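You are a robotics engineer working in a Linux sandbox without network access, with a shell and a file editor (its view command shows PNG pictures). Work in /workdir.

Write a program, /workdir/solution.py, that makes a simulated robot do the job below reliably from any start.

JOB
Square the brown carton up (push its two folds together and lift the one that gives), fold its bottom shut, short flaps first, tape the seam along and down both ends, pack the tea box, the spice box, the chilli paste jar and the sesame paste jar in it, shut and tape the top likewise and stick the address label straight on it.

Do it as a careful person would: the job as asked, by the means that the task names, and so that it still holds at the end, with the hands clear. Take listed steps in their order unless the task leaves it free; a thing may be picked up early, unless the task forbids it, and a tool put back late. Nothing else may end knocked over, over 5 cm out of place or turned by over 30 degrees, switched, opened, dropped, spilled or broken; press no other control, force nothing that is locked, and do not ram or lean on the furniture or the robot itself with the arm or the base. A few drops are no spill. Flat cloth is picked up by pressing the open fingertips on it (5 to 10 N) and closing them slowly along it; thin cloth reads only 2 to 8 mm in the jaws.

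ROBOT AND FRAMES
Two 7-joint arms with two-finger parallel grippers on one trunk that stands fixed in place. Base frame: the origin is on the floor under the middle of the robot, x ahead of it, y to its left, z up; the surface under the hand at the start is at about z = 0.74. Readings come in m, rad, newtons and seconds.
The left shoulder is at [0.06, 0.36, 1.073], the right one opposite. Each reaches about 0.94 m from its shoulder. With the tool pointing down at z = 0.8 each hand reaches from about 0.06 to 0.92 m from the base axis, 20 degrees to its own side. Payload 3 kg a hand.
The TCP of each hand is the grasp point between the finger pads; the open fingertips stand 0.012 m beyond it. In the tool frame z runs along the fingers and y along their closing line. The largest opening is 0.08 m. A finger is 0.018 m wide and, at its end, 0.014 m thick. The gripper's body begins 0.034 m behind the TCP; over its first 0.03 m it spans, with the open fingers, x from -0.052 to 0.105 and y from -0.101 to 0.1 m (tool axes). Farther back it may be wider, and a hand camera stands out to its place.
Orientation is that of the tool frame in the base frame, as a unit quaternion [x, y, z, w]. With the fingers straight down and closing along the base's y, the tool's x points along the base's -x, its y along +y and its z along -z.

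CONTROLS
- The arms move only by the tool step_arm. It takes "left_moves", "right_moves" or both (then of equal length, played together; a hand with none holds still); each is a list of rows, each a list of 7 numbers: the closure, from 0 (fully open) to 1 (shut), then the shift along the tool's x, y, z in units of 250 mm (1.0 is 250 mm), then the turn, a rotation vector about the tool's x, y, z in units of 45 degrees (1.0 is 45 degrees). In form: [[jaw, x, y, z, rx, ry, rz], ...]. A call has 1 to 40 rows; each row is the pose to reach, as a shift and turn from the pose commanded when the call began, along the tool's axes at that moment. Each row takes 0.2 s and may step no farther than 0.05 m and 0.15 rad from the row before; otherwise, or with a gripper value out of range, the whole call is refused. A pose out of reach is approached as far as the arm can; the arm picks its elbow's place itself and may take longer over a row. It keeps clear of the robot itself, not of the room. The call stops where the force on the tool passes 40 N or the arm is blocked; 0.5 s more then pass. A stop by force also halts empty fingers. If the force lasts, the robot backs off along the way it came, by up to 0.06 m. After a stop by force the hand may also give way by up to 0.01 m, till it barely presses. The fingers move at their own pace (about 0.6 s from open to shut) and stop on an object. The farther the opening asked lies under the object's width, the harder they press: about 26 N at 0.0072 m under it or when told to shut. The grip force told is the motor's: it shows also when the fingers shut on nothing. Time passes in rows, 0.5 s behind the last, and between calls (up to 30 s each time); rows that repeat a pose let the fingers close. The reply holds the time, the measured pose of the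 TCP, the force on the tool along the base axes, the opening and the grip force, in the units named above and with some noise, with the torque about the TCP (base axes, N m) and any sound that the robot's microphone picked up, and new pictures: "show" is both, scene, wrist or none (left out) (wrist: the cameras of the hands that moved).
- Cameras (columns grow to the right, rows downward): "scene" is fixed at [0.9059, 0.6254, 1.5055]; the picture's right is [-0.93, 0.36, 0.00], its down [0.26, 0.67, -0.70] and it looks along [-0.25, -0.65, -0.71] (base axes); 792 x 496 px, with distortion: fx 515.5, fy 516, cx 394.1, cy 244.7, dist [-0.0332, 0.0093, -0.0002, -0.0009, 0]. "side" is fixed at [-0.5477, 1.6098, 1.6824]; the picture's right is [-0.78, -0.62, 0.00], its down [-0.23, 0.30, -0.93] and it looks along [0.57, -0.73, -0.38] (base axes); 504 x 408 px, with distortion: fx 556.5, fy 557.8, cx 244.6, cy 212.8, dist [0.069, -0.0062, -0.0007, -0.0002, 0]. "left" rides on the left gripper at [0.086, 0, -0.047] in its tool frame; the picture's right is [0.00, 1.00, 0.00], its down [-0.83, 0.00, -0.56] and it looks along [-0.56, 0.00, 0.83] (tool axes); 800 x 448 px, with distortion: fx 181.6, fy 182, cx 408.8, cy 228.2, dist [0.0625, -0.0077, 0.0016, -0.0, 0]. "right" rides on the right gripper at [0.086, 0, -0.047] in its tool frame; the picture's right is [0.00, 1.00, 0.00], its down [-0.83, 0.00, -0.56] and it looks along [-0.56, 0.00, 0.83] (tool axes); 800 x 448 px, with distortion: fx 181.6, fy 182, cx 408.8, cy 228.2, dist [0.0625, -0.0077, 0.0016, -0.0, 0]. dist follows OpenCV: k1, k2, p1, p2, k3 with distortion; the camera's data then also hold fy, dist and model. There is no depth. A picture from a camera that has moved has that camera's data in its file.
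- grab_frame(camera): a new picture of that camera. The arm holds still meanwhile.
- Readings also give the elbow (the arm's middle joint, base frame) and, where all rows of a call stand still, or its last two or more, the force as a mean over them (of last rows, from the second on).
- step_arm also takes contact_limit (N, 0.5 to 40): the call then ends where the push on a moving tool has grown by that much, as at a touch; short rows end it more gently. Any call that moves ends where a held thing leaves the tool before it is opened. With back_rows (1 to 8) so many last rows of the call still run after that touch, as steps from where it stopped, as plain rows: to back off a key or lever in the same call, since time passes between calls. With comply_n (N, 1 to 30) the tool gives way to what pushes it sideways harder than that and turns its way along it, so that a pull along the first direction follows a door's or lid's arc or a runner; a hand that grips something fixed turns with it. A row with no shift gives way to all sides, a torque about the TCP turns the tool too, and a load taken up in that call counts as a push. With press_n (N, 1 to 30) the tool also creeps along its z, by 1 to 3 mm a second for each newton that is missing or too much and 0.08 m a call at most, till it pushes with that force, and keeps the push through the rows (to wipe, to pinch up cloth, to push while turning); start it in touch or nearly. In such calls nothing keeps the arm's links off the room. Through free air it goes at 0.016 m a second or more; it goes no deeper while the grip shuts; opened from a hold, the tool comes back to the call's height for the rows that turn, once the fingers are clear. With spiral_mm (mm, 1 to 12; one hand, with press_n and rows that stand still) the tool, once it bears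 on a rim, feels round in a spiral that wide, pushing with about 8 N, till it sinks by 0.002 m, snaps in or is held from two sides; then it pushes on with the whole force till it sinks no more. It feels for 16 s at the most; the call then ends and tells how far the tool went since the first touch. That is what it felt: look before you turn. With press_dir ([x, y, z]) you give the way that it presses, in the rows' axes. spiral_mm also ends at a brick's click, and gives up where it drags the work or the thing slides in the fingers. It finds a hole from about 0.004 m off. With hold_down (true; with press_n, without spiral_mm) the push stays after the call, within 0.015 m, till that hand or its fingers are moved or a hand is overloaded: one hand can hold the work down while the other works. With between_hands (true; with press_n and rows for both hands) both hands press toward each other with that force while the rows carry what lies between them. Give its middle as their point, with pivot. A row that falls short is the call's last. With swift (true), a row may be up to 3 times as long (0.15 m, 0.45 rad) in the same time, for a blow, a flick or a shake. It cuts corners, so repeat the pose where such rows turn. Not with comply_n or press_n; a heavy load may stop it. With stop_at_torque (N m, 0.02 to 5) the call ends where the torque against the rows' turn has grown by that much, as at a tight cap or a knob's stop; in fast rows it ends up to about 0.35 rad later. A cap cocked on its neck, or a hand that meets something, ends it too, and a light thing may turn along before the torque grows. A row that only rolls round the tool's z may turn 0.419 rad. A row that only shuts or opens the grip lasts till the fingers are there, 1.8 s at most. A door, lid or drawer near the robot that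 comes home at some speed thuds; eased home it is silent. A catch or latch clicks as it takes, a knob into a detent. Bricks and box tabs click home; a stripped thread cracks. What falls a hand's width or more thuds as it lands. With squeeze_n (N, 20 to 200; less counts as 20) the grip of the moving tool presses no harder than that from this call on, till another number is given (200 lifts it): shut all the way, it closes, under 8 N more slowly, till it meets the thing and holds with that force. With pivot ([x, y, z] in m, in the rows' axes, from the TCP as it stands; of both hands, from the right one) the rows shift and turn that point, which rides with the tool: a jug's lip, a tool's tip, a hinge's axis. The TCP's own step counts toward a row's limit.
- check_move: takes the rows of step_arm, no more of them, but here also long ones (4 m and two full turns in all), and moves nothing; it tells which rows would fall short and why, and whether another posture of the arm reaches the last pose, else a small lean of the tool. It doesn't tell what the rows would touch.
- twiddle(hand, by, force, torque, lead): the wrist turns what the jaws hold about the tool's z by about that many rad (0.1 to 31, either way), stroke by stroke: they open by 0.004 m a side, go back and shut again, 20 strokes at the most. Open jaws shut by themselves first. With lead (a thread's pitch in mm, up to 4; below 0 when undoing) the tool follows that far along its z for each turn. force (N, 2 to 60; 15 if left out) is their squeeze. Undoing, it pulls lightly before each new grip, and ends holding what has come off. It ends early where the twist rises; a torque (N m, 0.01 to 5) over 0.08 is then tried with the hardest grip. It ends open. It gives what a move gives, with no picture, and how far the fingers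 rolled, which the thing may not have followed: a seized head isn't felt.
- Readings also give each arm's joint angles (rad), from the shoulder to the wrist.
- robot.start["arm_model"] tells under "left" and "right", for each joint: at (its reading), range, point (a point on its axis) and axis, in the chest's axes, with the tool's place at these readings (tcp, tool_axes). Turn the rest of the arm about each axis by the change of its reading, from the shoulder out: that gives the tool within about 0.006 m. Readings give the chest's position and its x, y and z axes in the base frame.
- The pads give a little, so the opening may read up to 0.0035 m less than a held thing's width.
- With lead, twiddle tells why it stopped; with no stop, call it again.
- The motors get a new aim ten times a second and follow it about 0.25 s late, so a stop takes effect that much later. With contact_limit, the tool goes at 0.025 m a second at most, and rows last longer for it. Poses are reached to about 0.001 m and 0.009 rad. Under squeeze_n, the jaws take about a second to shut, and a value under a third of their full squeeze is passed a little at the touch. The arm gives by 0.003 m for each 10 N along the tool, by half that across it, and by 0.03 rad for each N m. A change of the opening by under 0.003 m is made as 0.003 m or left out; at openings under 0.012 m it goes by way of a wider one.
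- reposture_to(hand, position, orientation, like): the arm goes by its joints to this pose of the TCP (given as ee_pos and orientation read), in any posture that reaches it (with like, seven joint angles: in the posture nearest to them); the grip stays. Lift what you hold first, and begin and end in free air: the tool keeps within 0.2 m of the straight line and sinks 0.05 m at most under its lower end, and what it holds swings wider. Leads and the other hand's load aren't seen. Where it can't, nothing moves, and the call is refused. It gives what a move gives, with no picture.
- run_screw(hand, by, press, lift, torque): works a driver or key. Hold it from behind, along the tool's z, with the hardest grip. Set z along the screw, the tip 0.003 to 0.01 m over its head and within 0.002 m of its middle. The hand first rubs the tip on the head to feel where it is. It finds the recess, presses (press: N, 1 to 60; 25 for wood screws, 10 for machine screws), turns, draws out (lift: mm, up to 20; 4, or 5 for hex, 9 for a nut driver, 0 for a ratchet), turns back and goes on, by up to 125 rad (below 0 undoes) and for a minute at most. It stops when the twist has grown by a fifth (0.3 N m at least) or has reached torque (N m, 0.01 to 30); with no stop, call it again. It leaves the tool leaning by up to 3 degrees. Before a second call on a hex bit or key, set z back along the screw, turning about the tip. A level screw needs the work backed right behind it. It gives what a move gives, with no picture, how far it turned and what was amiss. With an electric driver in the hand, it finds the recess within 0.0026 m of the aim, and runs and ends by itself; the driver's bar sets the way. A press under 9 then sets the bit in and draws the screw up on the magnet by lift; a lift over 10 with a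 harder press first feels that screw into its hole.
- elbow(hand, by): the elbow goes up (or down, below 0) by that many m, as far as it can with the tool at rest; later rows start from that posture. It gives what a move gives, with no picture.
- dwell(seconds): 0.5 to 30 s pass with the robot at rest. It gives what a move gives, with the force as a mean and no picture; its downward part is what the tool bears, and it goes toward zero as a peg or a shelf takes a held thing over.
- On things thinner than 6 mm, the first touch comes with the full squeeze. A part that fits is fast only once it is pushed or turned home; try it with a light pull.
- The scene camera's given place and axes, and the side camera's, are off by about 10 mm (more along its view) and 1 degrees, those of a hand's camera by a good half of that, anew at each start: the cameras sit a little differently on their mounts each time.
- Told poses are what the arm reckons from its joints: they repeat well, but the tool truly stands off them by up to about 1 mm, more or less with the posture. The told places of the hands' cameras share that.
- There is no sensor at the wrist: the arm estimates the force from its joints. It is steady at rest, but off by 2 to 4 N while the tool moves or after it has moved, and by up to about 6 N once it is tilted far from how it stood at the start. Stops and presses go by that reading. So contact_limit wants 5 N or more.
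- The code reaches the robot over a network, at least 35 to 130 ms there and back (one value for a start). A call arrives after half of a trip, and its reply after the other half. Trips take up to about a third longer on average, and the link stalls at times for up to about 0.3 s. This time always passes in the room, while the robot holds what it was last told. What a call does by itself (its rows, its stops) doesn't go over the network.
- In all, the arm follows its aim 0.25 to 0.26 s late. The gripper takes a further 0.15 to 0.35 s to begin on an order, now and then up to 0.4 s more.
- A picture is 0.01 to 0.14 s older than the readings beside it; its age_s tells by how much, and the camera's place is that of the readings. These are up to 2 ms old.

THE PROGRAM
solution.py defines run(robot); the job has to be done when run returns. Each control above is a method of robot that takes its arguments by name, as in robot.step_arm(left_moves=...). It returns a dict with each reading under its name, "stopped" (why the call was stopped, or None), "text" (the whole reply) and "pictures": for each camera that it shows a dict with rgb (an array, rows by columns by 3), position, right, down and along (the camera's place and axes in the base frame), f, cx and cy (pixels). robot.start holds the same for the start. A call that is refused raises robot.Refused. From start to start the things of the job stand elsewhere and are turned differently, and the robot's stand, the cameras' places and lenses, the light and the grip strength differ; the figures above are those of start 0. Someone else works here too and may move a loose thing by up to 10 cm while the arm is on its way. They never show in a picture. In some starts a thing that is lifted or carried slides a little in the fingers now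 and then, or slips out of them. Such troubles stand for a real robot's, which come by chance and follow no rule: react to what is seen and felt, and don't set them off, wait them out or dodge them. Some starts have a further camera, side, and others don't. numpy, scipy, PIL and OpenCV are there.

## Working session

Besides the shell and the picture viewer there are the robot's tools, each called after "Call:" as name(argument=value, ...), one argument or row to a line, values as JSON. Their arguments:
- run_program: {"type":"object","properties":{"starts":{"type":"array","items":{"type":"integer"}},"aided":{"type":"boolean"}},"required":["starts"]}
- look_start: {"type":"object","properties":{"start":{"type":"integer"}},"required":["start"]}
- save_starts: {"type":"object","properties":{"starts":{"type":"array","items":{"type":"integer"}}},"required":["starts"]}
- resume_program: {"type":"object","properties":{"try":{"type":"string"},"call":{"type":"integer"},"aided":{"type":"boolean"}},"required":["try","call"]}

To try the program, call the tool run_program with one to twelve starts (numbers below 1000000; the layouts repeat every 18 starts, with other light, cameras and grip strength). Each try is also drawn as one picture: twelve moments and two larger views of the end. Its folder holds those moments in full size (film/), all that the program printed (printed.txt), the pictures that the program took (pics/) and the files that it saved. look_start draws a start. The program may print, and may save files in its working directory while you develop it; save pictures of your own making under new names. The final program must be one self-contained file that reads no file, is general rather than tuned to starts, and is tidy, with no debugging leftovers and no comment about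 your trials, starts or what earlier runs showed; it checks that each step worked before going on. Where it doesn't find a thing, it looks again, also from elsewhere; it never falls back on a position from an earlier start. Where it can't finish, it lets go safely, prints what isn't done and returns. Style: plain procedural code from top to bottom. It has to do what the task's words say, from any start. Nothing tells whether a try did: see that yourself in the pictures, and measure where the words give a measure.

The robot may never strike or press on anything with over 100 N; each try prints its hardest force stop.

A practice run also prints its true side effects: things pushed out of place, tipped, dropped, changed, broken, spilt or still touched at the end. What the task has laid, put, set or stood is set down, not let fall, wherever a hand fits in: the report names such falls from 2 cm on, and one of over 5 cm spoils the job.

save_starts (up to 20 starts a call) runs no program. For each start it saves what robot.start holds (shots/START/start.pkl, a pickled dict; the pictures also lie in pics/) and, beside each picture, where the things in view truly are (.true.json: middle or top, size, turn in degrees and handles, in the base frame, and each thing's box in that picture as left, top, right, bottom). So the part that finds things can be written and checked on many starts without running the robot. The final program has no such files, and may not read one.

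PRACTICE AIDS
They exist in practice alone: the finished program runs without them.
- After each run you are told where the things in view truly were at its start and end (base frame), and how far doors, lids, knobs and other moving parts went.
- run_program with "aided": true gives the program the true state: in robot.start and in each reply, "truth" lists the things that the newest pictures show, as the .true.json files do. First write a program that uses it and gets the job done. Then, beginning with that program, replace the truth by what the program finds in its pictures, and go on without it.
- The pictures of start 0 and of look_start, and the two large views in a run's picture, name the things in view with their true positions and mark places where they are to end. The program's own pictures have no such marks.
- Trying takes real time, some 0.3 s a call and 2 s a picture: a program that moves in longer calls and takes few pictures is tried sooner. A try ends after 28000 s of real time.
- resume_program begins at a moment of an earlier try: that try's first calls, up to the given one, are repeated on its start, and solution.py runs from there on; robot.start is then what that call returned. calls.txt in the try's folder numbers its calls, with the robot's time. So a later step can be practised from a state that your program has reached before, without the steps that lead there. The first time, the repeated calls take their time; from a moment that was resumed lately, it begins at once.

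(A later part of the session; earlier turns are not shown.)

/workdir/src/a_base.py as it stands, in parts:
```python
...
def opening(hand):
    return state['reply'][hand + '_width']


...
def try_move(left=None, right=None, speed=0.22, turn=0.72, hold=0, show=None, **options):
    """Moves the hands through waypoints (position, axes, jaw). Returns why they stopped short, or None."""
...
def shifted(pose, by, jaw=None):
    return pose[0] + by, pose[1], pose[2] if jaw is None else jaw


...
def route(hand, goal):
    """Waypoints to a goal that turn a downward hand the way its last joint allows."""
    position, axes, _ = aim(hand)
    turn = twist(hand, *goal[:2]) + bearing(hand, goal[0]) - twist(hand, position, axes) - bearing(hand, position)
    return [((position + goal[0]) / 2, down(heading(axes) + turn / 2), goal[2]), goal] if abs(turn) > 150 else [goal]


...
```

```bash
cd /workdir && cat src/e_steps.py
```

```text
# ---------------------------------------------------------------- looking round

WORK_YAW = -10


def fingertips_on(point, normal, axes, jaw=1, gap=0):
    """The pose at which the fingertips stand gap off a surface with that outward normal."""
    gap += (0.054 - 0.04 * jaw) * abs(normal @ axes[:, 1]) + 0.0087 * abs(normal @ axes[:, 0])
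    return point + gap * normal - 0.0123 * axes[:, 2], axes, jaw


def leaning(hand, yaw, lean):
    """Axes of a hand that reaches in from its own side with the fingers side by side and the camera outside."""
    return rot(Z, yaw) @ rot(X, -SIDE[hand] * lean) @ down(-90 * SIDE[hand])


def look_from_sides(around, height):
    views = look(**{hand: (vec(around[0] - 0.02, around[1] + 0.15 * SIDE[hand], height), leaning(hand, 0, 12), 0)
                    for hand in HANDS})
    for hand in HANDS:
        relax(hand)
    return views


def look_for(name, find, around, height):
    """Looks at a place from both sides till find() answers, higher up each time."""
    for rise in (0, 0.05, 0.1):
        found = find(look_from_sides(around[:2] - vec(rise, 0), height + rise))
        if found is not None and found is not False:
            return found
    raise RuntimeError(f'the {name} is not to be seen as it should be')


def survey():
    """Calibrates the cameras, finds all things, and picks the places to work at and to keep the goods."""
    move_both(lambda hand: at_height(aim(hand), max(1.04, aim(hand)[0][2])))
    views = []
    for rise in (0, 0.07):
        for x, y, z, lean, yaw in ((0.52, 0.23, 1.1, 0, 0), (0.66, 0.16, 1.04, 0, 85), (0.66, 0.19, 1.08, 0, 170),
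                                   (0.6, 0.23, 1.04, 20, 90), (0.66, 0.22, 1.04, 0, 0)):
            views += look(**{hand: (vec(x - rise, side * y, z + rise), rot(X, -side * lean) @ down(-side * yaw), 0)
                             for hand, side in SIDE.items()})
        matches = match_features(views[-10:])
        calibrate(views[-10:], matches)
        balance(views)
        points = calibrate(views[-10:], matches, find_flat(views[-10:], (0.62, -0.05), 0.35))
        for view in views:
            update_view(view)
        places = {name: find_good(views, name, (0.65, 0.1), 0.45) for name in GOODS}
        places.update({'carton': find_flat(views, (0.62, -0.05), 0.35), 'tape gun': find_gun(views, (0.65, -0.25), 0.45),
                       'label': find_label(views, (0.75, -0.25), 0.45)})
        missing = [name for name, pose in places.items() if pose is None]
        if not missing:
            break
    else:
        raise RuntimeError('not found: ' + ', '.join(missing))
    y = max(0.03, placed(np.vstack(GUN), places['tape gun'])[:, 1].max() + 0.4, places['label'][1] + 0.4)
    state['spot'] = vec(max(0.56, find_table_edge(views, y) + 0.137), y)
    front = max(0.48, find_table_edge(views, y + 0.6) + 0.075)
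    state['bays'] = [vec(front + dx, y + dy) for dy in (0.645, 0.54) for dx in (0.1, 0)]
    board = points[(abs(points - [0.95, 0, TABLE + 0.17]) < [0.35, 0.3, 0.08]).all(1)]
    state['board'] = np.median(board[:, 0] - 0.36 * (board[:, 2] - TABLE)) if len(board) > 20 else np.inf
    state['places'] = places


# ---------------------------------------------------------------- handling the goods

def jaw_for(width):
    return max(0.0, 1 - width / 0.08)


def clearance(name, grasp):
    """How far the hand stays from the other goods and from the leaflet's board at this grasp."""
    position, axes, jaw = grasp
    half = 0.04 * (1 - jaw)
    hand = [(x, side * (half + y), z) for side in (1, -1) for x in (-0.009, 0.009)
            for y, z in ((0, 0.012), (0.014, 0.012), (0, -0.015), (0.02, -0.015))]
    hand += [(x, y, z) for x in (-0.03, 0.03) for y in np.linspace(-0.1, 0.1, 9) for z in (-0.04, -0.11)]
    hand += [(x, y, z) for y in (-0.02, 0.02) for x, z in ((-0.053, -0.045), (0.095, -0.05), (0.115, -0.07))]
    points = position + np.array(hand) @ axes.T
    gaps = [state['board'] + 0.36 * (points[:, 2] - TABLE) - points[:, 0] - 0.01]
    for other in GOODS.keys() - {name}:
        pose, size = state['places'][other], vec(*GOODS[other][:3]) / 2
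        local = abs((points - placed(Z * size[2], pose)) @ rot(Z, pose[2]))
        if size[0] == size[1]:
            local[:, 0], local[:, 1] = np.hypot(local[:, 0], local[:, 1]), 0
        gaps.append((local - size).max(1))
    return np.min(gaps)


def choose_grasp(name, depth, across_only):
    """The left hand's best grasp, and the good's yaw relative to the hand's."""
    length, width, height = GOODS[name][:3]
    pose, options = state['places'][name], []
    position = placed(Z * (height - depth), pose)
    for turn in range(0, 360, 10 if length == width else 180 if across_only else 90):
        span = length if turn % 180 == 90 else width
        for tilt in (0, 10, -10, 18, -18, 25, -25, 32, -32):
            grasp = position, down(pose[2] + turn) @ rot(Y, tilt), jaw_for(span + 0.018)
            if stretch('left', position + Z * 0.1, grasp[1]) > 0.702 or abs(twist('left', *grasp[:2])) > 145:
                continue
            travel = np.degrees(Rotation.from_matrix(aim('left')[1].T @ grasp[1]).magnitude())
            cost = abs(tilt) + travel / 12 + 600 * (span - width) - 6000 * min(0.012, clearance(name, grasp))
            options.append((cost, grasp, turn))
    if not options:
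        raise RuntimeError(f'the {name} is out of reach')
    return min(options, key=lambda option: option[0])[1:]


def seek_good(name):
    """Finds a good that isn't where it was, looking from farther off."""
    around = state['places'][name]
    for back, yaw in ((0.05, 0), (0.12, -60), (0.12, 50)):
        spot = vec(*around[:2], 1.06) - rot(Z, bearing('left', around)) @ X * max(back, np.hypot(*around[:2] - [0.06, 0.36]) - 0.7)
        pose = find_good(look(left=(spot, down(yaw), 0)), name, around, 0.3)
        if pose is not None:
            return pose
    raise RuntimeError(f'the {name} is not to be found')


def pick_good(name, depth, across_only):
    """Takes a good with the left hand, after a close look, and lifts it. Returns the grasp and the good's turn in it."""
    for _ in range(6):
        grasp, _ = choose_grasp(name, depth, across_only)
        move(left=route('left', at_height(grasp, max(aim('left')[0][2] - 0.1, TABLE + 0.15))))
        pose = find_good(look(left=at_height(shifted(grasp, 0, 0), TABLE + 0.125)), name, state['places'][name], 0.03)
        if pose is None:
            state['places'][name] = seek_good(name)
            continue
        state['places'][name] = pose
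        grasp, turn = choose_grasp(name, depth, across_only)
        move(left=route('left', at_height(grasp, TABLE + 0.11)))
        if not try_move(left=grasp, speed=0.06):
            try_move(left=shifted(grasp, 0, 1), hold=3, squeeze_n=20)
        span = GOODS[name][0 if turn % 180 == 90 else 1]
        if abs(opening('left') - span) < 0.007 and not try_move(left=shifted(grasp, Z * 0.1), speed=0.1):
            return grasp, turn
        move(left=[(None, None, grasp[2])] * 4 + [at_height(grasp, TABLE + 0.17)])
    raise RuntimeError(f'the {name} does not stay in the fingers')


def set_down(name, pose):
    """Lowers the held good till it stands, lets go and lifts the hand away. Tells whether it was still held."""
    held = not try_move(left=shifted(pose, Z * 0.015), speed=0.08)
    if held:
        try_move(left=pose, speed=0.025, contact_limit=7)
    jaw = jaw_for(opening('left') + 0.009)
    move(left=[(None, None, jaw)] * 3 + [shifted(aim('left'), Z * 0.1, jaw)], speed=0.15)
    return held


def clear_goods():
    """Stands the goods aside, out of the way of the arms."""
    waiting = list(GOODS)
    for bay in state['bays']:
        name = max(waiting, key=lambda name: clearance(name, choose_grasp(name, 0.016, False)[0]))
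        waiting.remove(name)
        for _ in range(3):
            grasp, turn = pick_good(name, 0.016, False)
            yaw = state['places'][name][2] + turn
            wide = turn % 180 == 90 and 'box' in name
            goal = min((0, 180) if wide else (-90, 90), key=lambda angle: abs(wrap(angle - yaw)) + 90 * (angle > 0))
            pose = vec(*bay, grasp[0][2]), rot(Z, goal - yaw) @ grasp[1], 1
            if not try_move(left=route('left', shifted(pose, Z * 0.1))):
                set_down(name, pose)
                state['places'][name] = vec(*bay, 90)
                break
            state['places'][name] = vec(*aim('left')[0][:2], 0)
            state['places'][name] = seek_good(name)
        else:
            raise RuntimeError(f'the {name} could not be stood aside')


# ---------------------------------------------------------------- opening the carton

def look_at_flat():
    around = state['places']['carton']
    state['places']['carton'] = look_for('flat carton', lambda views: find_flat(views, around, 0.15), around, TABLE + 0.26)
    return state['places']['carton']


def slide_flat():
    """Slides the flat carton to the working place under the fingertips of both hands."""
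    goal = vec(*state['spot'] - [0, 0.075], 0)
    for _ in range(6):
        pose = look_at_flat()
        if np.linalg.norm((pose - goal)[:2]) < 0.015 and abs(pose[2]) < 5:
            return
        turn = np.clip(pose[2], -90, 90)
        start = np.clip(pose[2], -45, 45)

        def touch(hand, share, height):
            yaw = start - turn * share
            return fingertips_on(placed((0, 0.11 * SIDE[hand], height), (*(pose + (goal - pose) * share)[:2], yaw)),
                                 Z, leaning(hand, yaw, 3), 0.5)

        move_both(lambda hand: touch(hand, 0, 0.035))
        move_both(lambda hand: touch(hand, 0, 0.006), speed=0.04)
        move_both(lambda hand: [touch(hand, share, 0.006) for share in np.linspace(0, 1, 12)] + [touch(hand, 1, 0.006), touch(hand, 1, 0.04)],
                  speed=0.12, turn=0.5)
    raise RuntimeError('the flat carton does not follow the fingers')


def square_up():
    """Pushes the two folds together, lifts the right one over and past upright, and lets it spring back square."""
    flat = state['places']['carton']
    tube, peak = vec(*placed(Y * 0.075, flat)[:2], flat[2], 2), 136
    for _ in range(4):
        def edge_at(hand, y, z, lean):
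            axes = leaning(hand, tube[2], lean)
            return placed((0, y, z), tube) - axes @ vec(-0.0087, 0, 0.0123), axes, 0

        def push(hand, angle, slack=0):
            if hand == 'left':
                y = np.interp(angle, (12, 40, 83, 90, 105, 120, 136, 150), (0.098, 0.102, 0.107, 0.116, 0.137, 0.165, 0.25, 0.28))
                return edge_at(hand, y + slack, np.interp(angle, (30, 90), (0.003, 0.012)), np.interp(angle, (30, 80), (8, 30)))
            radius = slack + np.interp(angle, (12, 40, 90, 120), (0.143, 0.145, 0.146, 0.148))
            return edge_at(hand, -0.105 - radius * cos(angle), 0.0035 + radius * sin(angle),
                           np.interp(angle, (0, 40, 90, 136), (22, 28, 25, 10)))

        start = tube[3] if tube[3] > 10 else 2
        move_both(lambda hand: [at_height(push(hand, start, 0.02), aim(hand)[0][2] - 0.05), shifted(push(hand, start, 0.02), Z * 0.03)])
        move_both(lambda hand: push(hand, start, 0.017), speed=0.05)
        move_both(lambda hand: push(hand, start), speed=0.02)
        move_both(lambda hand: [push(hand, angle) for angle in np.linspace(start, peak, 34)], speed=0.1, hold=6)
        move(right=[push('right', angle, 0.012) for angle in np.linspace(peak - 6, 66, 10)], speed=0.1)
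        move_both(lambda hand: at_height(aim(hand), TABLE + 0.22))
        around = tube
        tube = look_for('opened carton', lambda views: find_tube(views, around), around, TABLE + 0.3)
        if tube[3] > 73:
            state['tube'] = tube
            return
        peak += 5 * (tube[3] > 55)
    raise RuntimeError('the carton does not stay square')


def between_hands(hand, middle, yaw, roll, half, jaw, droop=0):
    """A level hand's pose with its fingertips flat on a wall, half off the middle; roll turns it about the line of push."""
    outward = rot(Z, yaw) @ Y * SIDE[hand]
    axes = rot(Z, yaw) @ rot(Y, roll) @ rot(X, -90 * SIDE[hand]) @ down() @ rot(Y, -droop * sin(roll))
    return fingertips_on(middle + outward * half, outward, axes, jaw)


def stand_up():
    """Takes the lying carton between the hands and stands it bottom up."""
    tube = state['tube']
    start, end = placed((0, -0.106 * cos(tube[3]), 0.108), tube), vec(*state['spot'] + [0.03, 0], TABLE + 0.127)

    def grip(hand, middle, share, half=0.105):
        return between_hands(hand, middle, tube[2] * (1 - share), 90 * share, half, 0.45, 5)

    move_both(lambda hand: grip(hand, start + Z * 0.14, 0, 0.15))
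    move_both(lambda hand: grip(hand, start, 0, 0.135), speed=0.12)
    move_both(lambda hand: grip(hand, start, 0), speed=0.04, hold=2)
    move_both(lambda hand: [grip(hand, start + Z * 0.085, 0), grip(hand, end + Z * 0.05, 1)], speed=0.1, turn=0.5)
    move_both(lambda hand: grip(hand, end, 1), speed=0.05)
    move_both(lambda hand: [grip(hand, end, 1, 0.112), grip(hand, end, 1, 0.14), grip(hand, end + Z * 0.18, 1, 0.15)], speed=0.15)
    state['carton'] = dict(pose=vec(*state['spot'], 0), lengthwise=False, middle=0.126, flaps=dict.fromkeys(FLAPS, 0))


# ---------------------------------------------------------------- flaps

def look_at_carton():
    carton = state['carton']
    around = carton['pose']
    look_for('carton', find_carton, around, TABLE + carton['middle'] + 0.25)
    if np.linalg.norm((carton['pose'] - around)[:2]) > 0.04:
        look_for('carton', find_carton, carton['pose'], TABLE + carton['middle'] + 0.25)
    return carton


def on_carton(x, y, z):
    """A point given from the middle of the standing carton's shut upper face."""
    return placed((x, y, state['carton']['middle'] + 0.0527 + z), state['carton']['pose'])


def on_flap(flap, angle, radius, axes, jaw=1, gap=0, inside=False):
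    """The pose at which the fingertips touch a flap that is bent inward by angle."""
    distance, height = hinge(flap)
    outward = rot(Z, state['carton']['pose'][2]) @ FLAPS[flap]
    point = placed(Z * height, state['carton']['pose']) + outward * (distance - radius * sin(angle)) + Z * radius * cos(angle)
    return fingertips_on(point, (outward * cos(angle) + Z * sin(angle)) * (-1 if inside else 1), axes, jaw, gap + 0.0017)


def lift_hands():
    move_both(lambda hand: at_height(aim(hand), max(aim(hand)[0][2], on_carton(0, 0, 0.11)[2])))


def fold_short_flaps(peak):
    """Folds both short flaps in at once, past flat, so that they stay more than half shut."""
    carton = look_at_carton()

    def push(hand, angle, gap=0, beyond=0):
        axes = rot(Z, carton['pose'][2]) @ rot(X, -SIDE[hand] * np.interp(angle, (90, 125), (42, 32))) @ down()
        return on_flap(hand, angle, beyond + np.interp(angle, (60, 135), (0.05, 0.032)), axes, gap=gap)

    start = min(carton['flaps'][hand] for hand in HANDS)
    move_both(lambda hand: push(hand, start, 0.03, 0.05))
    move_both(lambda hand: [push(hand, start, 0.02)] + [push(hand, angle) for angle in np.linspace(start, peak, 12)], speed=0.07, hold=8)
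    move_both(lambda hand: [push(hand, angle, 0.003) for angle in np.linspace(peak, 35, 7)], speed=0.1)
    lift_hands()
    carton['flaps'].update(dict.fromkeys(HANDS, peak / 2))


def spread_flaps():
    """Bends the left and right flaps out and down, so that they stay level."""
    carton = look_at_carton()

    def push(hand, angle, gap=0, radius=0.06):
        return on_flap(hand, angle, radius, leaning(hand, carton['pose'][2], np.interp(angle, (-160, -90, 0), (25, 15, 12))), gap=gap, inside=True)

    start = max(carton['flaps'][hand] for hand in HANDS)
    move_both(lambda hand: push(hand, start, 0.015, 0.1))
    move_both(lambda hand: [push(hand, start, 0.015)] + [push(hand, angle) for angle in np.linspace(start, -165, 16)], speed=0.08, hold=5)
    move_both(lambda hand: [push(hand, angle, 0.003) for angle in np.linspace(-165, -65, 9)], speed=0.1)
    lift_hands()
    carton['flaps'].update(dict.fromkeys(HANDS, -85))


def raise_flaps():
    """Lifts the spread left and right flaps from below till they stay upright."""
    carton = look_at_carton()

    def push(hand, angle, radius=0.066):
        return on_flap(hand, angle, radius, leaning(hand, carton['pose'][2], 58), jaw=0.3)

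    start = min(carton['flaps'][hand] for hand in HANDS) - 14
    move_both(lambda hand: shifted(push(hand, start, 0.1), Z * 0.06))
    move_both(lambda hand: [push(hand, start, 0.1), push(hand, start)], speed=0.1)
    move_both(lambda hand: [push(hand, angle) for angle in np.linspace(start, 16, 22)], speed=0.06, hold=4)
    move_both(lambda hand: push(hand, -25, 0.075), speed=0.1)
    lift_hands()
    carton['flaps'].update(dict.fromkeys(HANDS, 0))


def turn_carton():
    """Gives the carton a quarter turn on the table by one of its upright long flaps."""
    carton = look_at_carton()
    flap, way, yaw = ('right', -1, 0) if carton['lengthwise'] else ('near', 1, WORK_YAW)
    start, goal = carton['pose'], vec(*state['spot'], yaw + 90 * way)
    (distance, height), angle = hinge(flap), carton['flaps'][flap]
    point = FLAPS[flap] * (distance - 0.055 * sin(angle)) + Z * (height + 0.055 * cos(angle))
    axes = rot(np.cross(FLAPS[flap], Z), angle) @ down(135 - 45 * way)

    def pinch(share, rise, jaw):
        pose = start + (goal - start) * share
        return placed(point + Z * rise, pose), rot(Z, pose[2]) @ axes, jaw

    move(left=shifted(aim('left'), Y * 0.13), right=pinch(0, 0.06, 0.5))
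    move(right=pinch(0, 0, 0.5), speed=0.1)
    move(right=pinch(0, 0, 1), hold=4, squeeze_n=200)
    move(right=[pinch(share, 0.001, 1) for share in np.linspace(0, 1, 20)])
    move(right=[pinch(1, 0, 0.5)] * 4 + [pinch(1, 0.06, 0.5)], speed=0.15)
    order = ['far', 'left', 'near', 'right']
    carton.update(pose=vec(*state['spot'], yaw), lengthwise=not carton['lengthwise'],
                  flaps={order[(index + way) % 4]: carton['flaps'][name] for index, name in enumerate(order)})


def fold_long_flaps():
    """Holds both short flaps flat with the left hand and folds the long flaps over them, the right one first."""
    carton = look_at_carton()
    yaw = carton['pose'][2]

    def push(hand, angle, gap=0, lean=55, beyond=0):
        radius = beyond + np.interp(angle, (0, 45, 90), (0.068, 0.055, 0.043))
        return on_flap(hand, angle, radius, leaning(hand, yaw, lean), jaw=0, gap=gap)

    def sweep(hand):
        return [push(hand, angle) for angle in np.linspace(carton['flaps'][hand], 90, 14)]

    def ready(hand, beyond=0):
        return push(hand, carton['flaps'][hand], 0.02, beyond=beyond)

    press = fingertips_on(on_carton(0.028 * sin(carton['skew']), 0.028, -0.0055), Z, leaning('left', yaw, 7), 0)
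    move(left=shifted(press, Z * 0.1), right=ready('right', 0.05))
    move(left=press, right=ready('right'), speed=0.06)
    move(right=sweep('right'), speed=0.05, hold=2)
    move(left=shifted(press, Z * 0.11), speed=0.12)
    move(left=[shifted(press, Z * 0.11 + Y * 0.05), ready('left', 0.05)], right=[push('right', 90, 0, lean) for lean in (55, 30, 6)])
    move(left=ready('left'), right=push('right', 90, -0.001, 6), speed=0.1)
    move(left=sweep('left'), speed=0.05, hold=5)
    move_both(lambda hand: [push(hand, angle, 0.003, 55 if hand == 'left' else 6) for angle in range(80, 20, -10)], speed=0.1)
    lift_hands()
    carton['flaps'].update(left=47, right=47, far=85, near=85)


def turn_over():
    """Takes the carton between the hands by its long walls and turns it end over end onto its taped bottom."""
    carton = look_at_carton()
    start, end = placed(Z * 0.118, carton['pose']), vec(*state['spot'], TABLE + 0.0625)

    def grip(hand, middle, share, half=0.0745):
        yaw = carton['pose'][2] + (WORK_YAW - carton['pose'][2]) * share
        return between_hands(hand, middle, yaw, 180 * share - 90, half, 0.2, 6)

    move_both(lambda hand: grip(hand, start + Z * 0.12, 0, 0.11))
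    move_both(lambda hand: grip(hand, start, 0, 0.095), speed=0.08)
    move_both(lambda hand: grip(hand, start, 0), speed=0.03, hold=2)
    move_both(lambda hand: [grip(hand, start + Z * 0.06, 0), grip(hand, start + Z * 0.06, 0.5), grip(hand, end + Z * 0.08, 1)], speed=0.1, turn=0.6)
    move_both(lambda hand: grip(hand, end, 1), speed=0.05)
    move_both(lambda hand: [grip(hand, end, 1, 0.082), grip(hand, end, 1, 0.1), grip(hand, end + Z * 0.19, 1, 0.11)], speed=0.15)
    carton.update(pose=vec(*state['spot'], WORK_YAW), middle=0.0527, flaps=dict.fromkeys(FLAPS, 0))


def pack_goods():
    """Stands the goods in the carton, a box and a jar on each short flap of its bottom."""
    slots = {'tea box': (0.046, -0.031), 'spice box': (-0.046, -0.033),
             'chilli paste jar': (-0.046, 0.037), 'sesame paste jar': (0.046, 0.04)}
    for name, slot in slots.items():
        height = GOODS[name][2]
        depth = min(0.012, height - 0.063)
        carton = look_at_carton()
        grasp, turn = pick_good(name, depth, True)
        yaw = carton['pose'][2] - 90
        pose = placed((*slot, 0.008 + height - depth), carton['pose']), rot(Z, yaw - state['places'][name][2] - turn) @ grasp[1], 1
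        move(left=[at_height(aim('left'), pose[0][2] + 0.14), *route('left', shifted(pose, Z * 0.14))])
        set_down(name, pose)
        state['places'][name] = vec(*pose[0][:2], yaw)


# ---------------------------------------------------------------- taping

ROLLER = vec(0.1415, -0.051, 0.029)


def gun_grasp(pose):
    """The hand leans back so that the handle's end rests under the camera and the gun cannot swivel."""
    return placed((-0.05, -0.017, 0.029), pose), down(pose[2]) @ rot(Y, -15), 1


def pick_gun():
    for _ in range(5):
        around = state['places']['tape gun']
        pose = find_gun(look(right=(placed((-0.075, -0.017, 0.17), around), down(around[2]), 0)), around, 0.13)
        if pose is None:
            pose = find_gun(look(right=(vec(around[0] - 0.12, around[1] + 0.1, 1.08), down(), 0)), around, 0.3)
        if pose is None:
            break
        state['places']['tape gun'] = pose
        if np.linalg.norm((pose - around)[:2]) > 0.03:
            continue
        grasp = gun_grasp(pose)
        move(right=shifted(grasp, Z * 0.05, 0.4))
        if not try_move(right=shifted(grasp, 0, 0.4), speed=0.05):
            try_move(right=grasp, hold=4, squeeze_n=200)
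            if abs(opening('right') - 0.022) < 0.005 and not try_move(right=shifted(grasp, Z * 0.15), speed=0.08):
                return
        move(right=[(None, None, 0.3)] * 4 + [shifted(grasp, Z * 0.15, 0.3)])
    raise RuntimeError('the tape gun could not be taken')


def roller_at(x, z, pitch):
    """The right hand's pose that brings the roller to that point over the seam, the gun pointing down by pitch."""
    offset, turn = state['held']
    axes = rot(Z, state['carton']['pose'][2]) @ rot(Y, pitch) @ rot(X, 90) @ turn.T
    return on_carton(x, 0, z) - axes @ (offset + turn @ ROLLER), axes, 1


def inspect_gun():
    """Holds the gun over the carton and sees with the left camera how it sits in the right hand."""
    move(left=(on_carton(0.02, 0.2, 0.26), leaning('left', 0, 40), 0),
         right=[at_height(aim('right'), on_carton(0, 0, 0.2)[2]), shifted(roller_at(0.05, 0.1, 80), -Y * 0.15), roller_at(0.06, 0.09, 85)])
    views = look(left=aim('left'))
    views += look(left=(on_carton(-0.11, 0.09, 0.24), rot(Z, -20) @ rot(Y, -35) @ down(), 0))
    position, axes = measured('right')
    offset, turn = state['held']

    def held(values):
        change = Rotation.from_rotvec(values[3:], degrees=True).as_matrix()
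        return values[:3] + change @ offset, change @ turn

    def shape(values):
        return [position + (held(values)[0] + part @ held(values)[1].T) @ axes.T for part in GUN]

    values, share = fit(views, shape, 'red orange', np.zeros(6), (0.005, 0.0005, 0.005, 0.5, 5, 0.5), (14, 8, 4, 3))
    print('gun in hand', np.round(values * [1000, 1000, 1000, 1, 1, 1], 1), round(share, 2))
    state['held'] = held(values)
    return share > 0.4


def return_gun():
    offset, turn = state['held']
    home = state['places']['tape gun']
    axes = rot(Z, home[2]) @ turn.T
    pose = placed(Z * 0, home) - axes @ offset, axes, 1
    move(right=[at_height(pose, on_carton(0, 0, 0.15)[2]), shifted(pose, Z * 0.05)], speed=0.18)
    move(right=shifted(pose, Z * 0.001), speed=0.04)
    move(right=[(None, None, 0.4)] * 4 + [shifted(pose, Z * 0.05, 0.4)], speed=0.08)
    move(right=at_height(aim('right'), on_carton(0, 0, 0.12)[2]))


def tape_seam():
    """Rolls the tape up the far end, along the seam and down the near end, while the left hand holds the carton."""
    carton = look_at_carton()
    yaw = carton['pose'][2]
    pick_gun()
    position, axes, _ = gun_grasp((0, 0, 0))
    state['held'] = axes.T @ (Z * TABLE - position), axes.T
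    inspect_gun()
    on_seam = fingertips_on(on_carton(-0.07, 0, 0), Z, rot(Z, yaw) @ rot(Y, -7) @ down(), 0.2)
    move(left=shifted(on_seam, Z * 0.08), right=roller_at(0.14, 0.04, 80))
    move(left=on_seam, right=roller_at(0.135, -0.055, 86), speed=0.06)
    move(right=roller_at(0.117, -0.055, 86), speed=0.02, hold=1, show='scene')
    move(right=[roller_at(0.117, -0.004, 86)] + [roller_at(0.107 + 0.01 * cos(a), 0.01 * sin(a) - 0.001, 86) for a in (30, 60, 90)]
         + [roller_at(0.035, 0.009, 96)], speed=0.03, show='scene')
    axes = rot(Z, yaw) @ rot(X, -55) @ down()
    astride = on_carton(0, 0.055, -0.004) - axes @ vec(0, -0.03, 0.0123), axes, 0.25
    move(left=[shifted(on_seam, Z * 0.07), shifted(on_seam, vec(0, 0.16, 0.07)), shifted(astride, vec(0, 0.05, 0.07)), shifted(astride, Z * 0.04)])
    move(left=astride, speed=0.04, show='scene')
    move(right=roller_at(-0.107, 0.009, 70), speed=0.04, show='scene')
    move(right=[roller_at(-0.108 - 0.01 * sin(a), 0.01 * cos(a) - 0.001, 70 - 0.55 * a) for a in range(10, 91, 10)], speed=0.1, show='scene')
    move(right=roller_at(-0.118, -0.055, 20), speed=0.03, show='scene')
    move(right=[roller_at(-0.118, -0.055, pitch) for pitch in range(25, 61, 5)], speed=0.1, hold=1, show='scene')
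    move(right=[roller_at(-0.14, -0.055, 60), roller_at(-0.14, 0.06, 50)], speed=0.12)
    move(left=[shifted(astride, Z * 0.03), shifted(astride, vec(0, 0.08, 0.12))])
    move(right=shifted(roller_at(0, 0.1, 40), -Y * 0.15))
    return_gun()
    carton['flaps'] = dict.fromkeys(FLAPS, 90)


# ---------------------------------------------------------------- the job

STEPS = [
    ('find the things', survey),
    ('stand the goods aside', clear_goods),
    ('bring the carton to the working place', slide_flat),
    ('square the carton up', square_up),
    ('stand the carton bottom up', stand_up),
    ("fold the bottom's short flaps", lambda: fold_short_flaps(118)),
    ('turn the carton lengthwise', turn_carton),
    ("fold the bottom's long flaps", fold_long_flaps),
    ('tape the bottom', tape_seam),
    ('turn the carton over', turn_over),
    ('turn the carton crosswise', turn_carton),
    ("spread the top's short flaps", spread_flaps),
    ('turn the carton lengthwise', turn_carton),
    ("spread the top's long flaps", spread_flaps),
    ('pack the goods', pack_goods),
    ("raise the top's long flaps", raise_flaps),
    ('turn the carton crosswise', turn_carton),
    ("raise the top's short flaps", raise_flaps),
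    ("fold the top's short flaps", lambda: fold_short_flaps(104)),
    ('turn the carton lengthwise', turn_carton),
    ("fold the top's long flaps", fold_long_flaps),
    ('tape the top', tape_seam),
    ('look', look_at_carton),
]
```

```bash
cd /workdir && cat b.py dev/devtail.py lg.sh off.py mont.py
```

```text
"""b.py FIRST LAST [run dir] [scene=1,2] [x=extra.py]: builds the development solution"""
import sys, glob, pickle, base64, py_compile
a = [x for x in sys.argv[1:] if '=' not in x]; o = dict(x.split('=') for x in sys.argv[1:] if '=' in x)
saved = ''
if len(a) > 2:
    m = pickle.load(open(f'/workdir/runs/{a[2]}/marks.pkl', 'rb'))[int(o.get('mark', a[0]))]; saved = base64.b64encode(m).decode(); print('resume at call', pickle.loads(m)['calls'])
s = ''.join(open(f).read() for f in sorted(glob.glob('/workdir/src/*.py')))
if 'x' in o: s += '\n' + open(o['x']).read()
s += f"\nFIRST, LAST, SAVED, SCENE = {a[0]}, {a[1]}, '{saved}', [{o.get('scene', '')}]\n" + open('/workdir/dev/devtail.py').read()
open('/workdir/solution.py', 'w').write(s); py_compile.compile('/workdir/solution.py', doraise=True)


# ======== development harness
import pickle, traceback, io, contextlib, base64
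np.set_printoptions(precision=3, suppress=True, linewidth=200)
DEV = {'n': 0, 'T': {}}
def mm(v): return ','.join('%.0f' % (1000 * x) for x in v)
def truth_line(r):
    T = {t['name']: t for t in r.get('truth') or []}
    DEV['T'].update(T); out = []
    if 'brown carton' in T: t = T['brown carton']; out.append(f"C{mm(t['centre'])} y{t['yaw']:.0f} t{t['tilt']}")
    if 'brown carton inside' in T: out.append('I' + mm(T['brown carton inside']['top']))
    a = {''.join(w[0] for w in n.split()[2:]): t['now'] for n, t in T.items() if 'now' in t}
    w = a.get('lw', a.get('rw', 180 - a.get('bw', np.nan)))
    return ' '.join(out) + ' w%.0f' % w + ''.join(f' {e}:' + '/'.join('%.0f' % a[k + e + 'f'] if k + e + 'f' in a else '.' for k in 'fblr') for e in 'bt') if a else ' '.join(out)
class Spy:
    def __init__(self, robot): self.robot = robot; self.start = robot.start; self.Refused = robot.Refused
    def __getattr__(self, name):
        def call(**kw):
            if DEV.get('scene') and name == 'step_arm' and 'show' not in kw: kw['show'] = 'scene'
            r = getattr(self.robot, name)(**kw); DEV['n'] += 1
            hs = [h for h in HANDS if h + '_moves' in kw or kw.get('hand') == h or np.linalg.norm(r[h + '_wrist_force']) > 7]
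            extra = [l for l in r['text'].split('\n') if l and not l.startswith(('t:', 'left_', 'right_', 'chest', 'left joints', 'right joints', 'stops so'))]
            def one(h):
                e = vec(*r[h + '_ee_pos']) - aim(h)[0]
                return f"{h[0]}:{mm(r[h + '_ee_pos'])}" + (f" e{mm(e)}" if abs(e).max() > .0015 else '') + f" F{mm(vec(*r[h + '_wrist_force']) / 1000)} w{r[h + '_width'] * 1000:.0f}"
            print(f"[{DEV['n']}]", '' if name == 'step_arm' else name, *map(one, hs), '!!' + '; '.join(extra)[:150] if extra else '', '|' + truth_line(r) if kw.get('show') and r.get('truth') else '')
            return r
        return call
def spy_on(fname, key=None):
    f = globals()[fname]
    def g(views, *a):
        res = f(views, *a); c = state.get('carton')
        if fname == 'find_carton': txt = f"{res} {mm(c['pose'][:2])} y{c['pose'][2]:.1f} sk{c.get('skew', 0):.1f} " + '/'.join('%.0f' % c['flaps'][k] for k in FLAPS)
        else: txt = 'None' if res is None else mm(res[:2]) + ' ' + ' '.join('%.1f' % x for x in res[2:])
        t = DEV['T'].get(key or a[0])
        print('  *', fname[5:], a[0] if not key else '', txt, '(' + ' '.join('%.0f' % (100 * x) for x in state.get('note', ())) + ')', f"true {mm(t.get('centre', t.get('top')))} y{t['yaw']:.0f} t{t.get('tilt', '')}" if t else '', truth_line(state['reply']).split(' w')[-1] if fname in ('find_carton', 'find_tube') else '')
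        return res
    globals()[fname] = g
for _f, _k in (('find_good', None), ('find_flat', 'brown carton'), ('find_tube', 'brown carton'), ('find_carton', 'brown carton inside'), ('find_gun', 'red tape gun'), ('find_label', 'address label')): spy_on(_f, _k)
def run(robot):
    buf = io.StringIO(); marks = {}
    with contextlib.redirect_stdout(buf):
        try:
            begin(Spy(robot))
            if SAVED:
                s = pickle.loads(base64.b64decode(SAVED)); DEV['n'] = s.pop('calls'); state.update(s)
            for i, (name, step) in list(enumerate(STEPS))[FIRST:LAST + 1]:
                marks[i] = pickle.dumps({**{k: v for k, v in state.items() if k not in ('robot', 'reply', 'views')}, 'calls': DEV['n']})
                print(f"=== {i} {name} t={state['reply']['t']}"); DEV['scene'] = i in SCENE
                step()
            marks[i + 1] = pickle.dumps({**{k: v for k, v in state.items() if k not in ('robot', 'reply', 'views')}, 'calls': DEV['n']})
            print('=== END', state['reply']['t'])
        except Exception: print('=== FAILED', ' < '.join(f'{f.name}:{f.lineno}' for f in traceback.extract_tb(__import__('sys').exc_info()[2])[::-1][:5]), traceback.format_exc().strip().split('\n')[-1])
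    open('log.txt', 'w').write(buf.getvalue()); pickle.dump(marks, open('marks.pkl', 'wb'))
#!/bin/bash
# lg.sh RUN [from [to]] : brief log, or the full log of these steps
f=$(ls -d /workdir/runs/$1* | sort -V | tail -1)/log.txt
if [ -z "$2" ]; then grep -E '^===|!!|^  \*|^[a-z]' $f | grep -v 'heard: rip' | sed 's/  */ /g' | cut -c1-200; else awk -v a=$2 -v b=${3:-$2} '/^=== [0-9]/{s=$2} s>=a&&s<=b' $f | sed 's/  */ /g' | cut -c1-230; fi
import glob, json, pickle, time, sys, os
from PIL import Image
for f in sorted(glob.glob('/workdir/src/[a-d]_*.py')): exec(compile(open(f).read(), f, 'exec'))
np.set_printoptions(precision=4, suppress=True, linewidth=200)
def pic(path):
    c = json.load(open(path.replace('.png', '.json'))); c['rgb'] = np.array(Image.open(path).convert('RGB')); return c
def survey_views(s):
    d = f'/workdir/runs/026_start{s}'
    out = pickle.load(open(d + '/o.pkl', 'rb'))
    state['mount'] = {h: np.zeros(6) for h in HANDS}
    views = []; T = {}
    for f, (tr, poses) in zip(sorted(glob.glob(d + '/pics/*_left.png')), out):
        r = {'pictures': {h: pic(f.replace('left', h)) for h in HANDS}}
        for h in HANDS: r.update({h + '_ee_pos': poses[h][0], h + '_orientation': Rotation.from_matrix(poses[h][1]).as_quat(), h + '_width': .08})
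        state['reply'] = r; views += take_views(HANDS)
        T.update({t['name']: t for t in tr})
    return views, T
STARTS = [18, 19, 20, 21, 25, 27, 28, 30, 31, 32, 33, 35]
def save(ims, cols, name='a.jpg', sc=1):
    ims = [np.uint8(np.clip(i if i.ndim == 3 else np.dstack([i] * 3), 0, 255)) for i in ims]
    if sc != 1: ims = [cv2.resize(i, None, fx=sc, fy=sc, interpolation=cv2.INTER_AREA if sc < 1 else cv2.INTER_CUBIC) for i in ims]
    h = max(i.shape[0] for i in ims); w = max(i.shape[1] for i in ims)
    W = np.zeros((h * ((len(ims) + cols - 1) // cols), w * cols, 3), 'uint8')
    for k, i in enumerate(ims): W[h * (k // cols):h * (k // cols) + i.shape[0], w * (k % cols):w * (k % cols) + i.shape[1]] = i
    Image.fromarray(W).save('/workdir/pics/' + name, quality=88); print(W.shape)
def overlay(view, solids, colours, span=4, pad=25, size=400):
    e, n = find_outline(view, solids, colours, span)
    p = project(view, np.vstack(solids)); lo = np.clip(p.min(0) - pad, 0, [790, 440]).astype(int); hi = np.clip(p.max(0) + pad, lo + 8, [800, 448]).astype(int)
    k = size / max(hi - lo)
    im = cv2.resize(np.uint8(255 * (view['rgb'][lo[1]:hi[1], lo[0]:hi[0]] / 255) ** .75 * (.6 + .4 * view['clear'][lo[1]:hi[1], lo[0]:hi[0], None])), None, fx=k, fy=k, interpolation=cv2.INTER_CUBIC)
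    f = lambda q: np.int32((q - lo + .5) * k)
    for s in solids: cv2.polylines(im, [cv2.convexHull(f(project(view, s)))], True, (0, 255, 255), 1)
    for q in e[:, 5:]: cv2.circle(im, tuple(map(int, f(q))), 2, (255, 0, 255), -1)
    return im
def ready(s):
    views, T = survey_views(s); state['mount'] = pickle.load(open('/workdir/mounts.pkl', 'rb'))[s]; views = views[2:]
    for v in views: update_view(v)
    balance(views)
    from truth import truth
    return views, {**truth(s % 18), **T}
def tp(t, dy=0): return vec(*t['centre'][:2], t['yaw'] + dy)
def abv(v, p):
    c = sample(v, v['rgb'], np.array([[p]]))[0, 0]; i = c / state['grey'][v['hand']] + .04
    return '%d,%d,%d=%.2f %.2f %.1f' % (*c, np.log(i[0] / i[1]), np.log(i[1] / i[2]), i.max())
import sys
from PIL import Image, ImageDraw
# usage: mont.py out cols scale [crop=l,t,r,b] files...
out,cols,sc=sys.argv[1],int(sys.argv[2]),float(sys.argv[3])
import os
if os.path.exists('/workdir/pics/'+out): os.remove('/workdir/pics/'+out)
crop=None; ims=[]; gam=1
import numpy as np
for a in sys.argv[4:]:
    if a.startswith('crop='):
        crop=None if a=='crop=' else tuple(map(int,a[5:].split(','))); continue
    if a.startswith('gam='): gam=float(a[4:]); continue
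    im=Image.open(a).convert('RGB')
    if gam!=1: im=Image.fromarray((255*(np.array(im)/255.)**gam).astype('uint8'))
    if crop: im=im.crop(crop)
    im=im.resize((int(im.width*sc),int(im.height*sc)),Image.LANCZOS)
    ImageDraw.Draw(im).text((3,3),'/'.join(x for x in a.split('/')[-3:] if x not in('pics','film')).replace('.png',''),fill='yellow')
    ims.append(im)
w=max(i.width for i in ims);h=max(i.height for i in ims)
W=Image.new('RGB',(w*cols,h*((len(ims)+cols-1)//cols)))
for k,i in enumerate(ims): W.paste(i,(w*(k%cols),h*(k//cols)))
W.save('/workdir/pics/'+out,quality=88); print(W.size)
```

```bash
cd /workdir && ./lg.sh 028_start19 1 | head -60; ls runs | tail -8; ls start0 start0/pics
```

```text
=== 1 stand the goods aside t=14.8
[7] l:463,158,939 F2,3,-0 w72 
[8] l:462,158,865 F0,3,2 w80 |C618,-26,742 y-105 t0 I575,-15,818 w2 b:0/0/0/-0 t:0/0/0/.
 * good chilli paste jar 462,157 27.3 (61 94) true 463,158,777 y2 t0 
[9] l:462,158,850 F2,2,2 w72 
[10] l:462,157,798 F1,3,3 w72 
[11] l:462,158,798 F1,3,3 w54 
[12] l:463,157,898 F2,2,1 w73 
[13] l:580,675,900 e-0,0,2 F0,2,1 w0 
[14] l:580,675,814 F-0,2,1 w0 
[15] l:580,675,800 e0,0,2 F2,3,2 w0 
[16] l:579,675,899 F-1,1,1 w10 
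[17] l:677,196,891 F2,1,-0 w66 
[18] l:677,197,865 F-0,2,0 w80 |C618,-26,742 y-105 t0 I575,-15,818 w2 b:0/0/0/-0 t:0/0/0/.
 * good tea box 677,196 161.6 (89 87) true 678,196,777 y-18 t0 
[19] l:678,196,850 F-0,3,0 w66 
[20] l:678,195,800 F0,0,0 w66 
[21] l:677,196,800 F-0,0,1 w47 
[22] l:677,196,899 F0,2,-1 w66 
[23] l:479,674,898 F0,3,0 w0 
[24] l:481,675,813 F2,2,0 w0 
[25] l:481,674,799 F0,2,0 w0 
[26] l:479,674,898 F2,3,-1 w10 
[27] l:816,130,892 e-0,-1,2 F2,4,-0 w58 
[28] l:816,130,866 F0,3,1 w80 |C618,-26,742 y-105 t0 I575,-15,818 w2 b:0/0/0/. t:0/0/0/.
 * good spice box 817,131 79.6 (82 96) true 817,130,775 y-100 t0 
[29] l:816,131,850 F1,2,-1 w60 
[30] l:817,131,794 F1,2,1 w60 
[31] l:817,131,794 F1,2,3 w39 
[32] l:816,131,894 F2,2,0 w58 
[33] l:578,569,894 e-2,-1,-0 F1,1,0 w1 
[34] l:578,569,809 F-0,1,1 w1 
[35] l:578,569,794 e-2,-1,0 F1,3,1 w1 
[36] l:578,569,893 e-2,-1,-1 F2,1,-1 w10 
[37] l:794,-56,891 F2,0,0 w70 
[38] l:793,-58,864 F2,2,1 w80 |C618,-26,742 y-105 t0 I575,-15,818 w2 b:0/0/0/. t:0/0/0/.
 * good sesame paste jar 792,-55 23.0 (52 69) true 793,-57,773 y-4 t0 
[39] l:792,-55,851 F-1,2,1 w70 
[40] l:792,-54,791 F1,4,-1 w70 
[41] l:792,-54,790 F1,4,-1 w52 
[42] l:792,-54,890 F0,3,-1 w70 
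[43] l:480,570,890 F2,2,-0 w0 
[44] l:480,570,805 F3,2,1 w0 
[45] l:480,570,790 F2,4,3 w0 
[46] l:479,570,890 F-0,2,-1 w10 
026_start31
026_start32
026_start33
026_start35
027_start8
028_start19
028_start25
028_start27
start0:
pics

start0/pics:
000_left.json
000_left.png
000_right.json
000_right.png
000_scene.json
000_scene.png
000_side.json
000_side.png
```

View /workdir/start0/pics/000_scene.png

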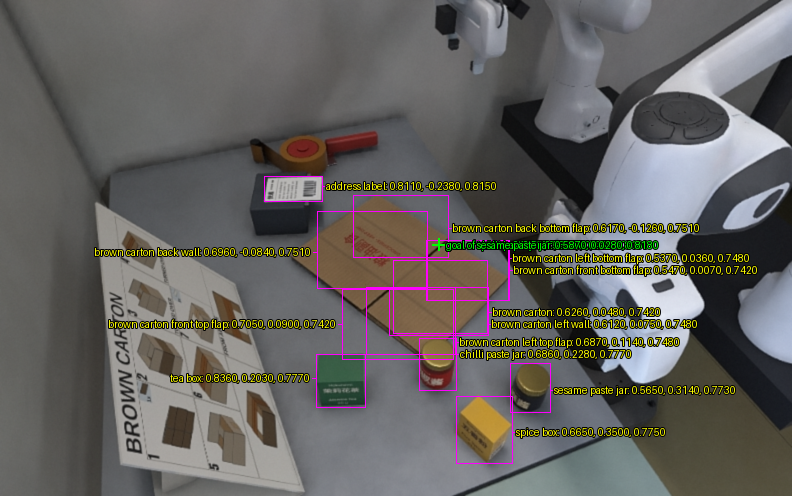

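```bash
cd /workdir && python3 - <<'E'
import re
p='src/e_steps.py'; s=open(p).read()
s=s.replace("""        if abs(opening('left') - span) < 0.007 and not try_move(left=shifted(grasp, Z * 0.1), speed=0.1):
            return grasp, turn
""","""        if abs(opening('left') - span) < 0.007 and carry(shifted(grasp, Z * 0.1, 1), speed=0.1):
            return grasp, turn
""")
s=s.replace('''def pick_good(name, depth, across_only):''','''def carry(path, **options):
    """Moves the left hand with what it holds. Tells whether that is still in the fingers."""
    width = opening('left')
    return not try_move(left=path, **options) and opening('left') > width - 0.008


def pick_good(name, depth, across_only):''')
s=s.replace("held = not try_move(left=shifted(pose, Z * 0.015), speed=0.08)","held = carry(shifted(pose, Z * 0.015), speed=0.08)")
s=s.replace("if not try_move(left=route('left', shifted(pose, Z * 0.1))):","if carry(route('left', shifted(pose, Z * 0.1))):")
open(p,'w').write(s)
E
python3 b.py 0 22
```

```text
(no output)
```

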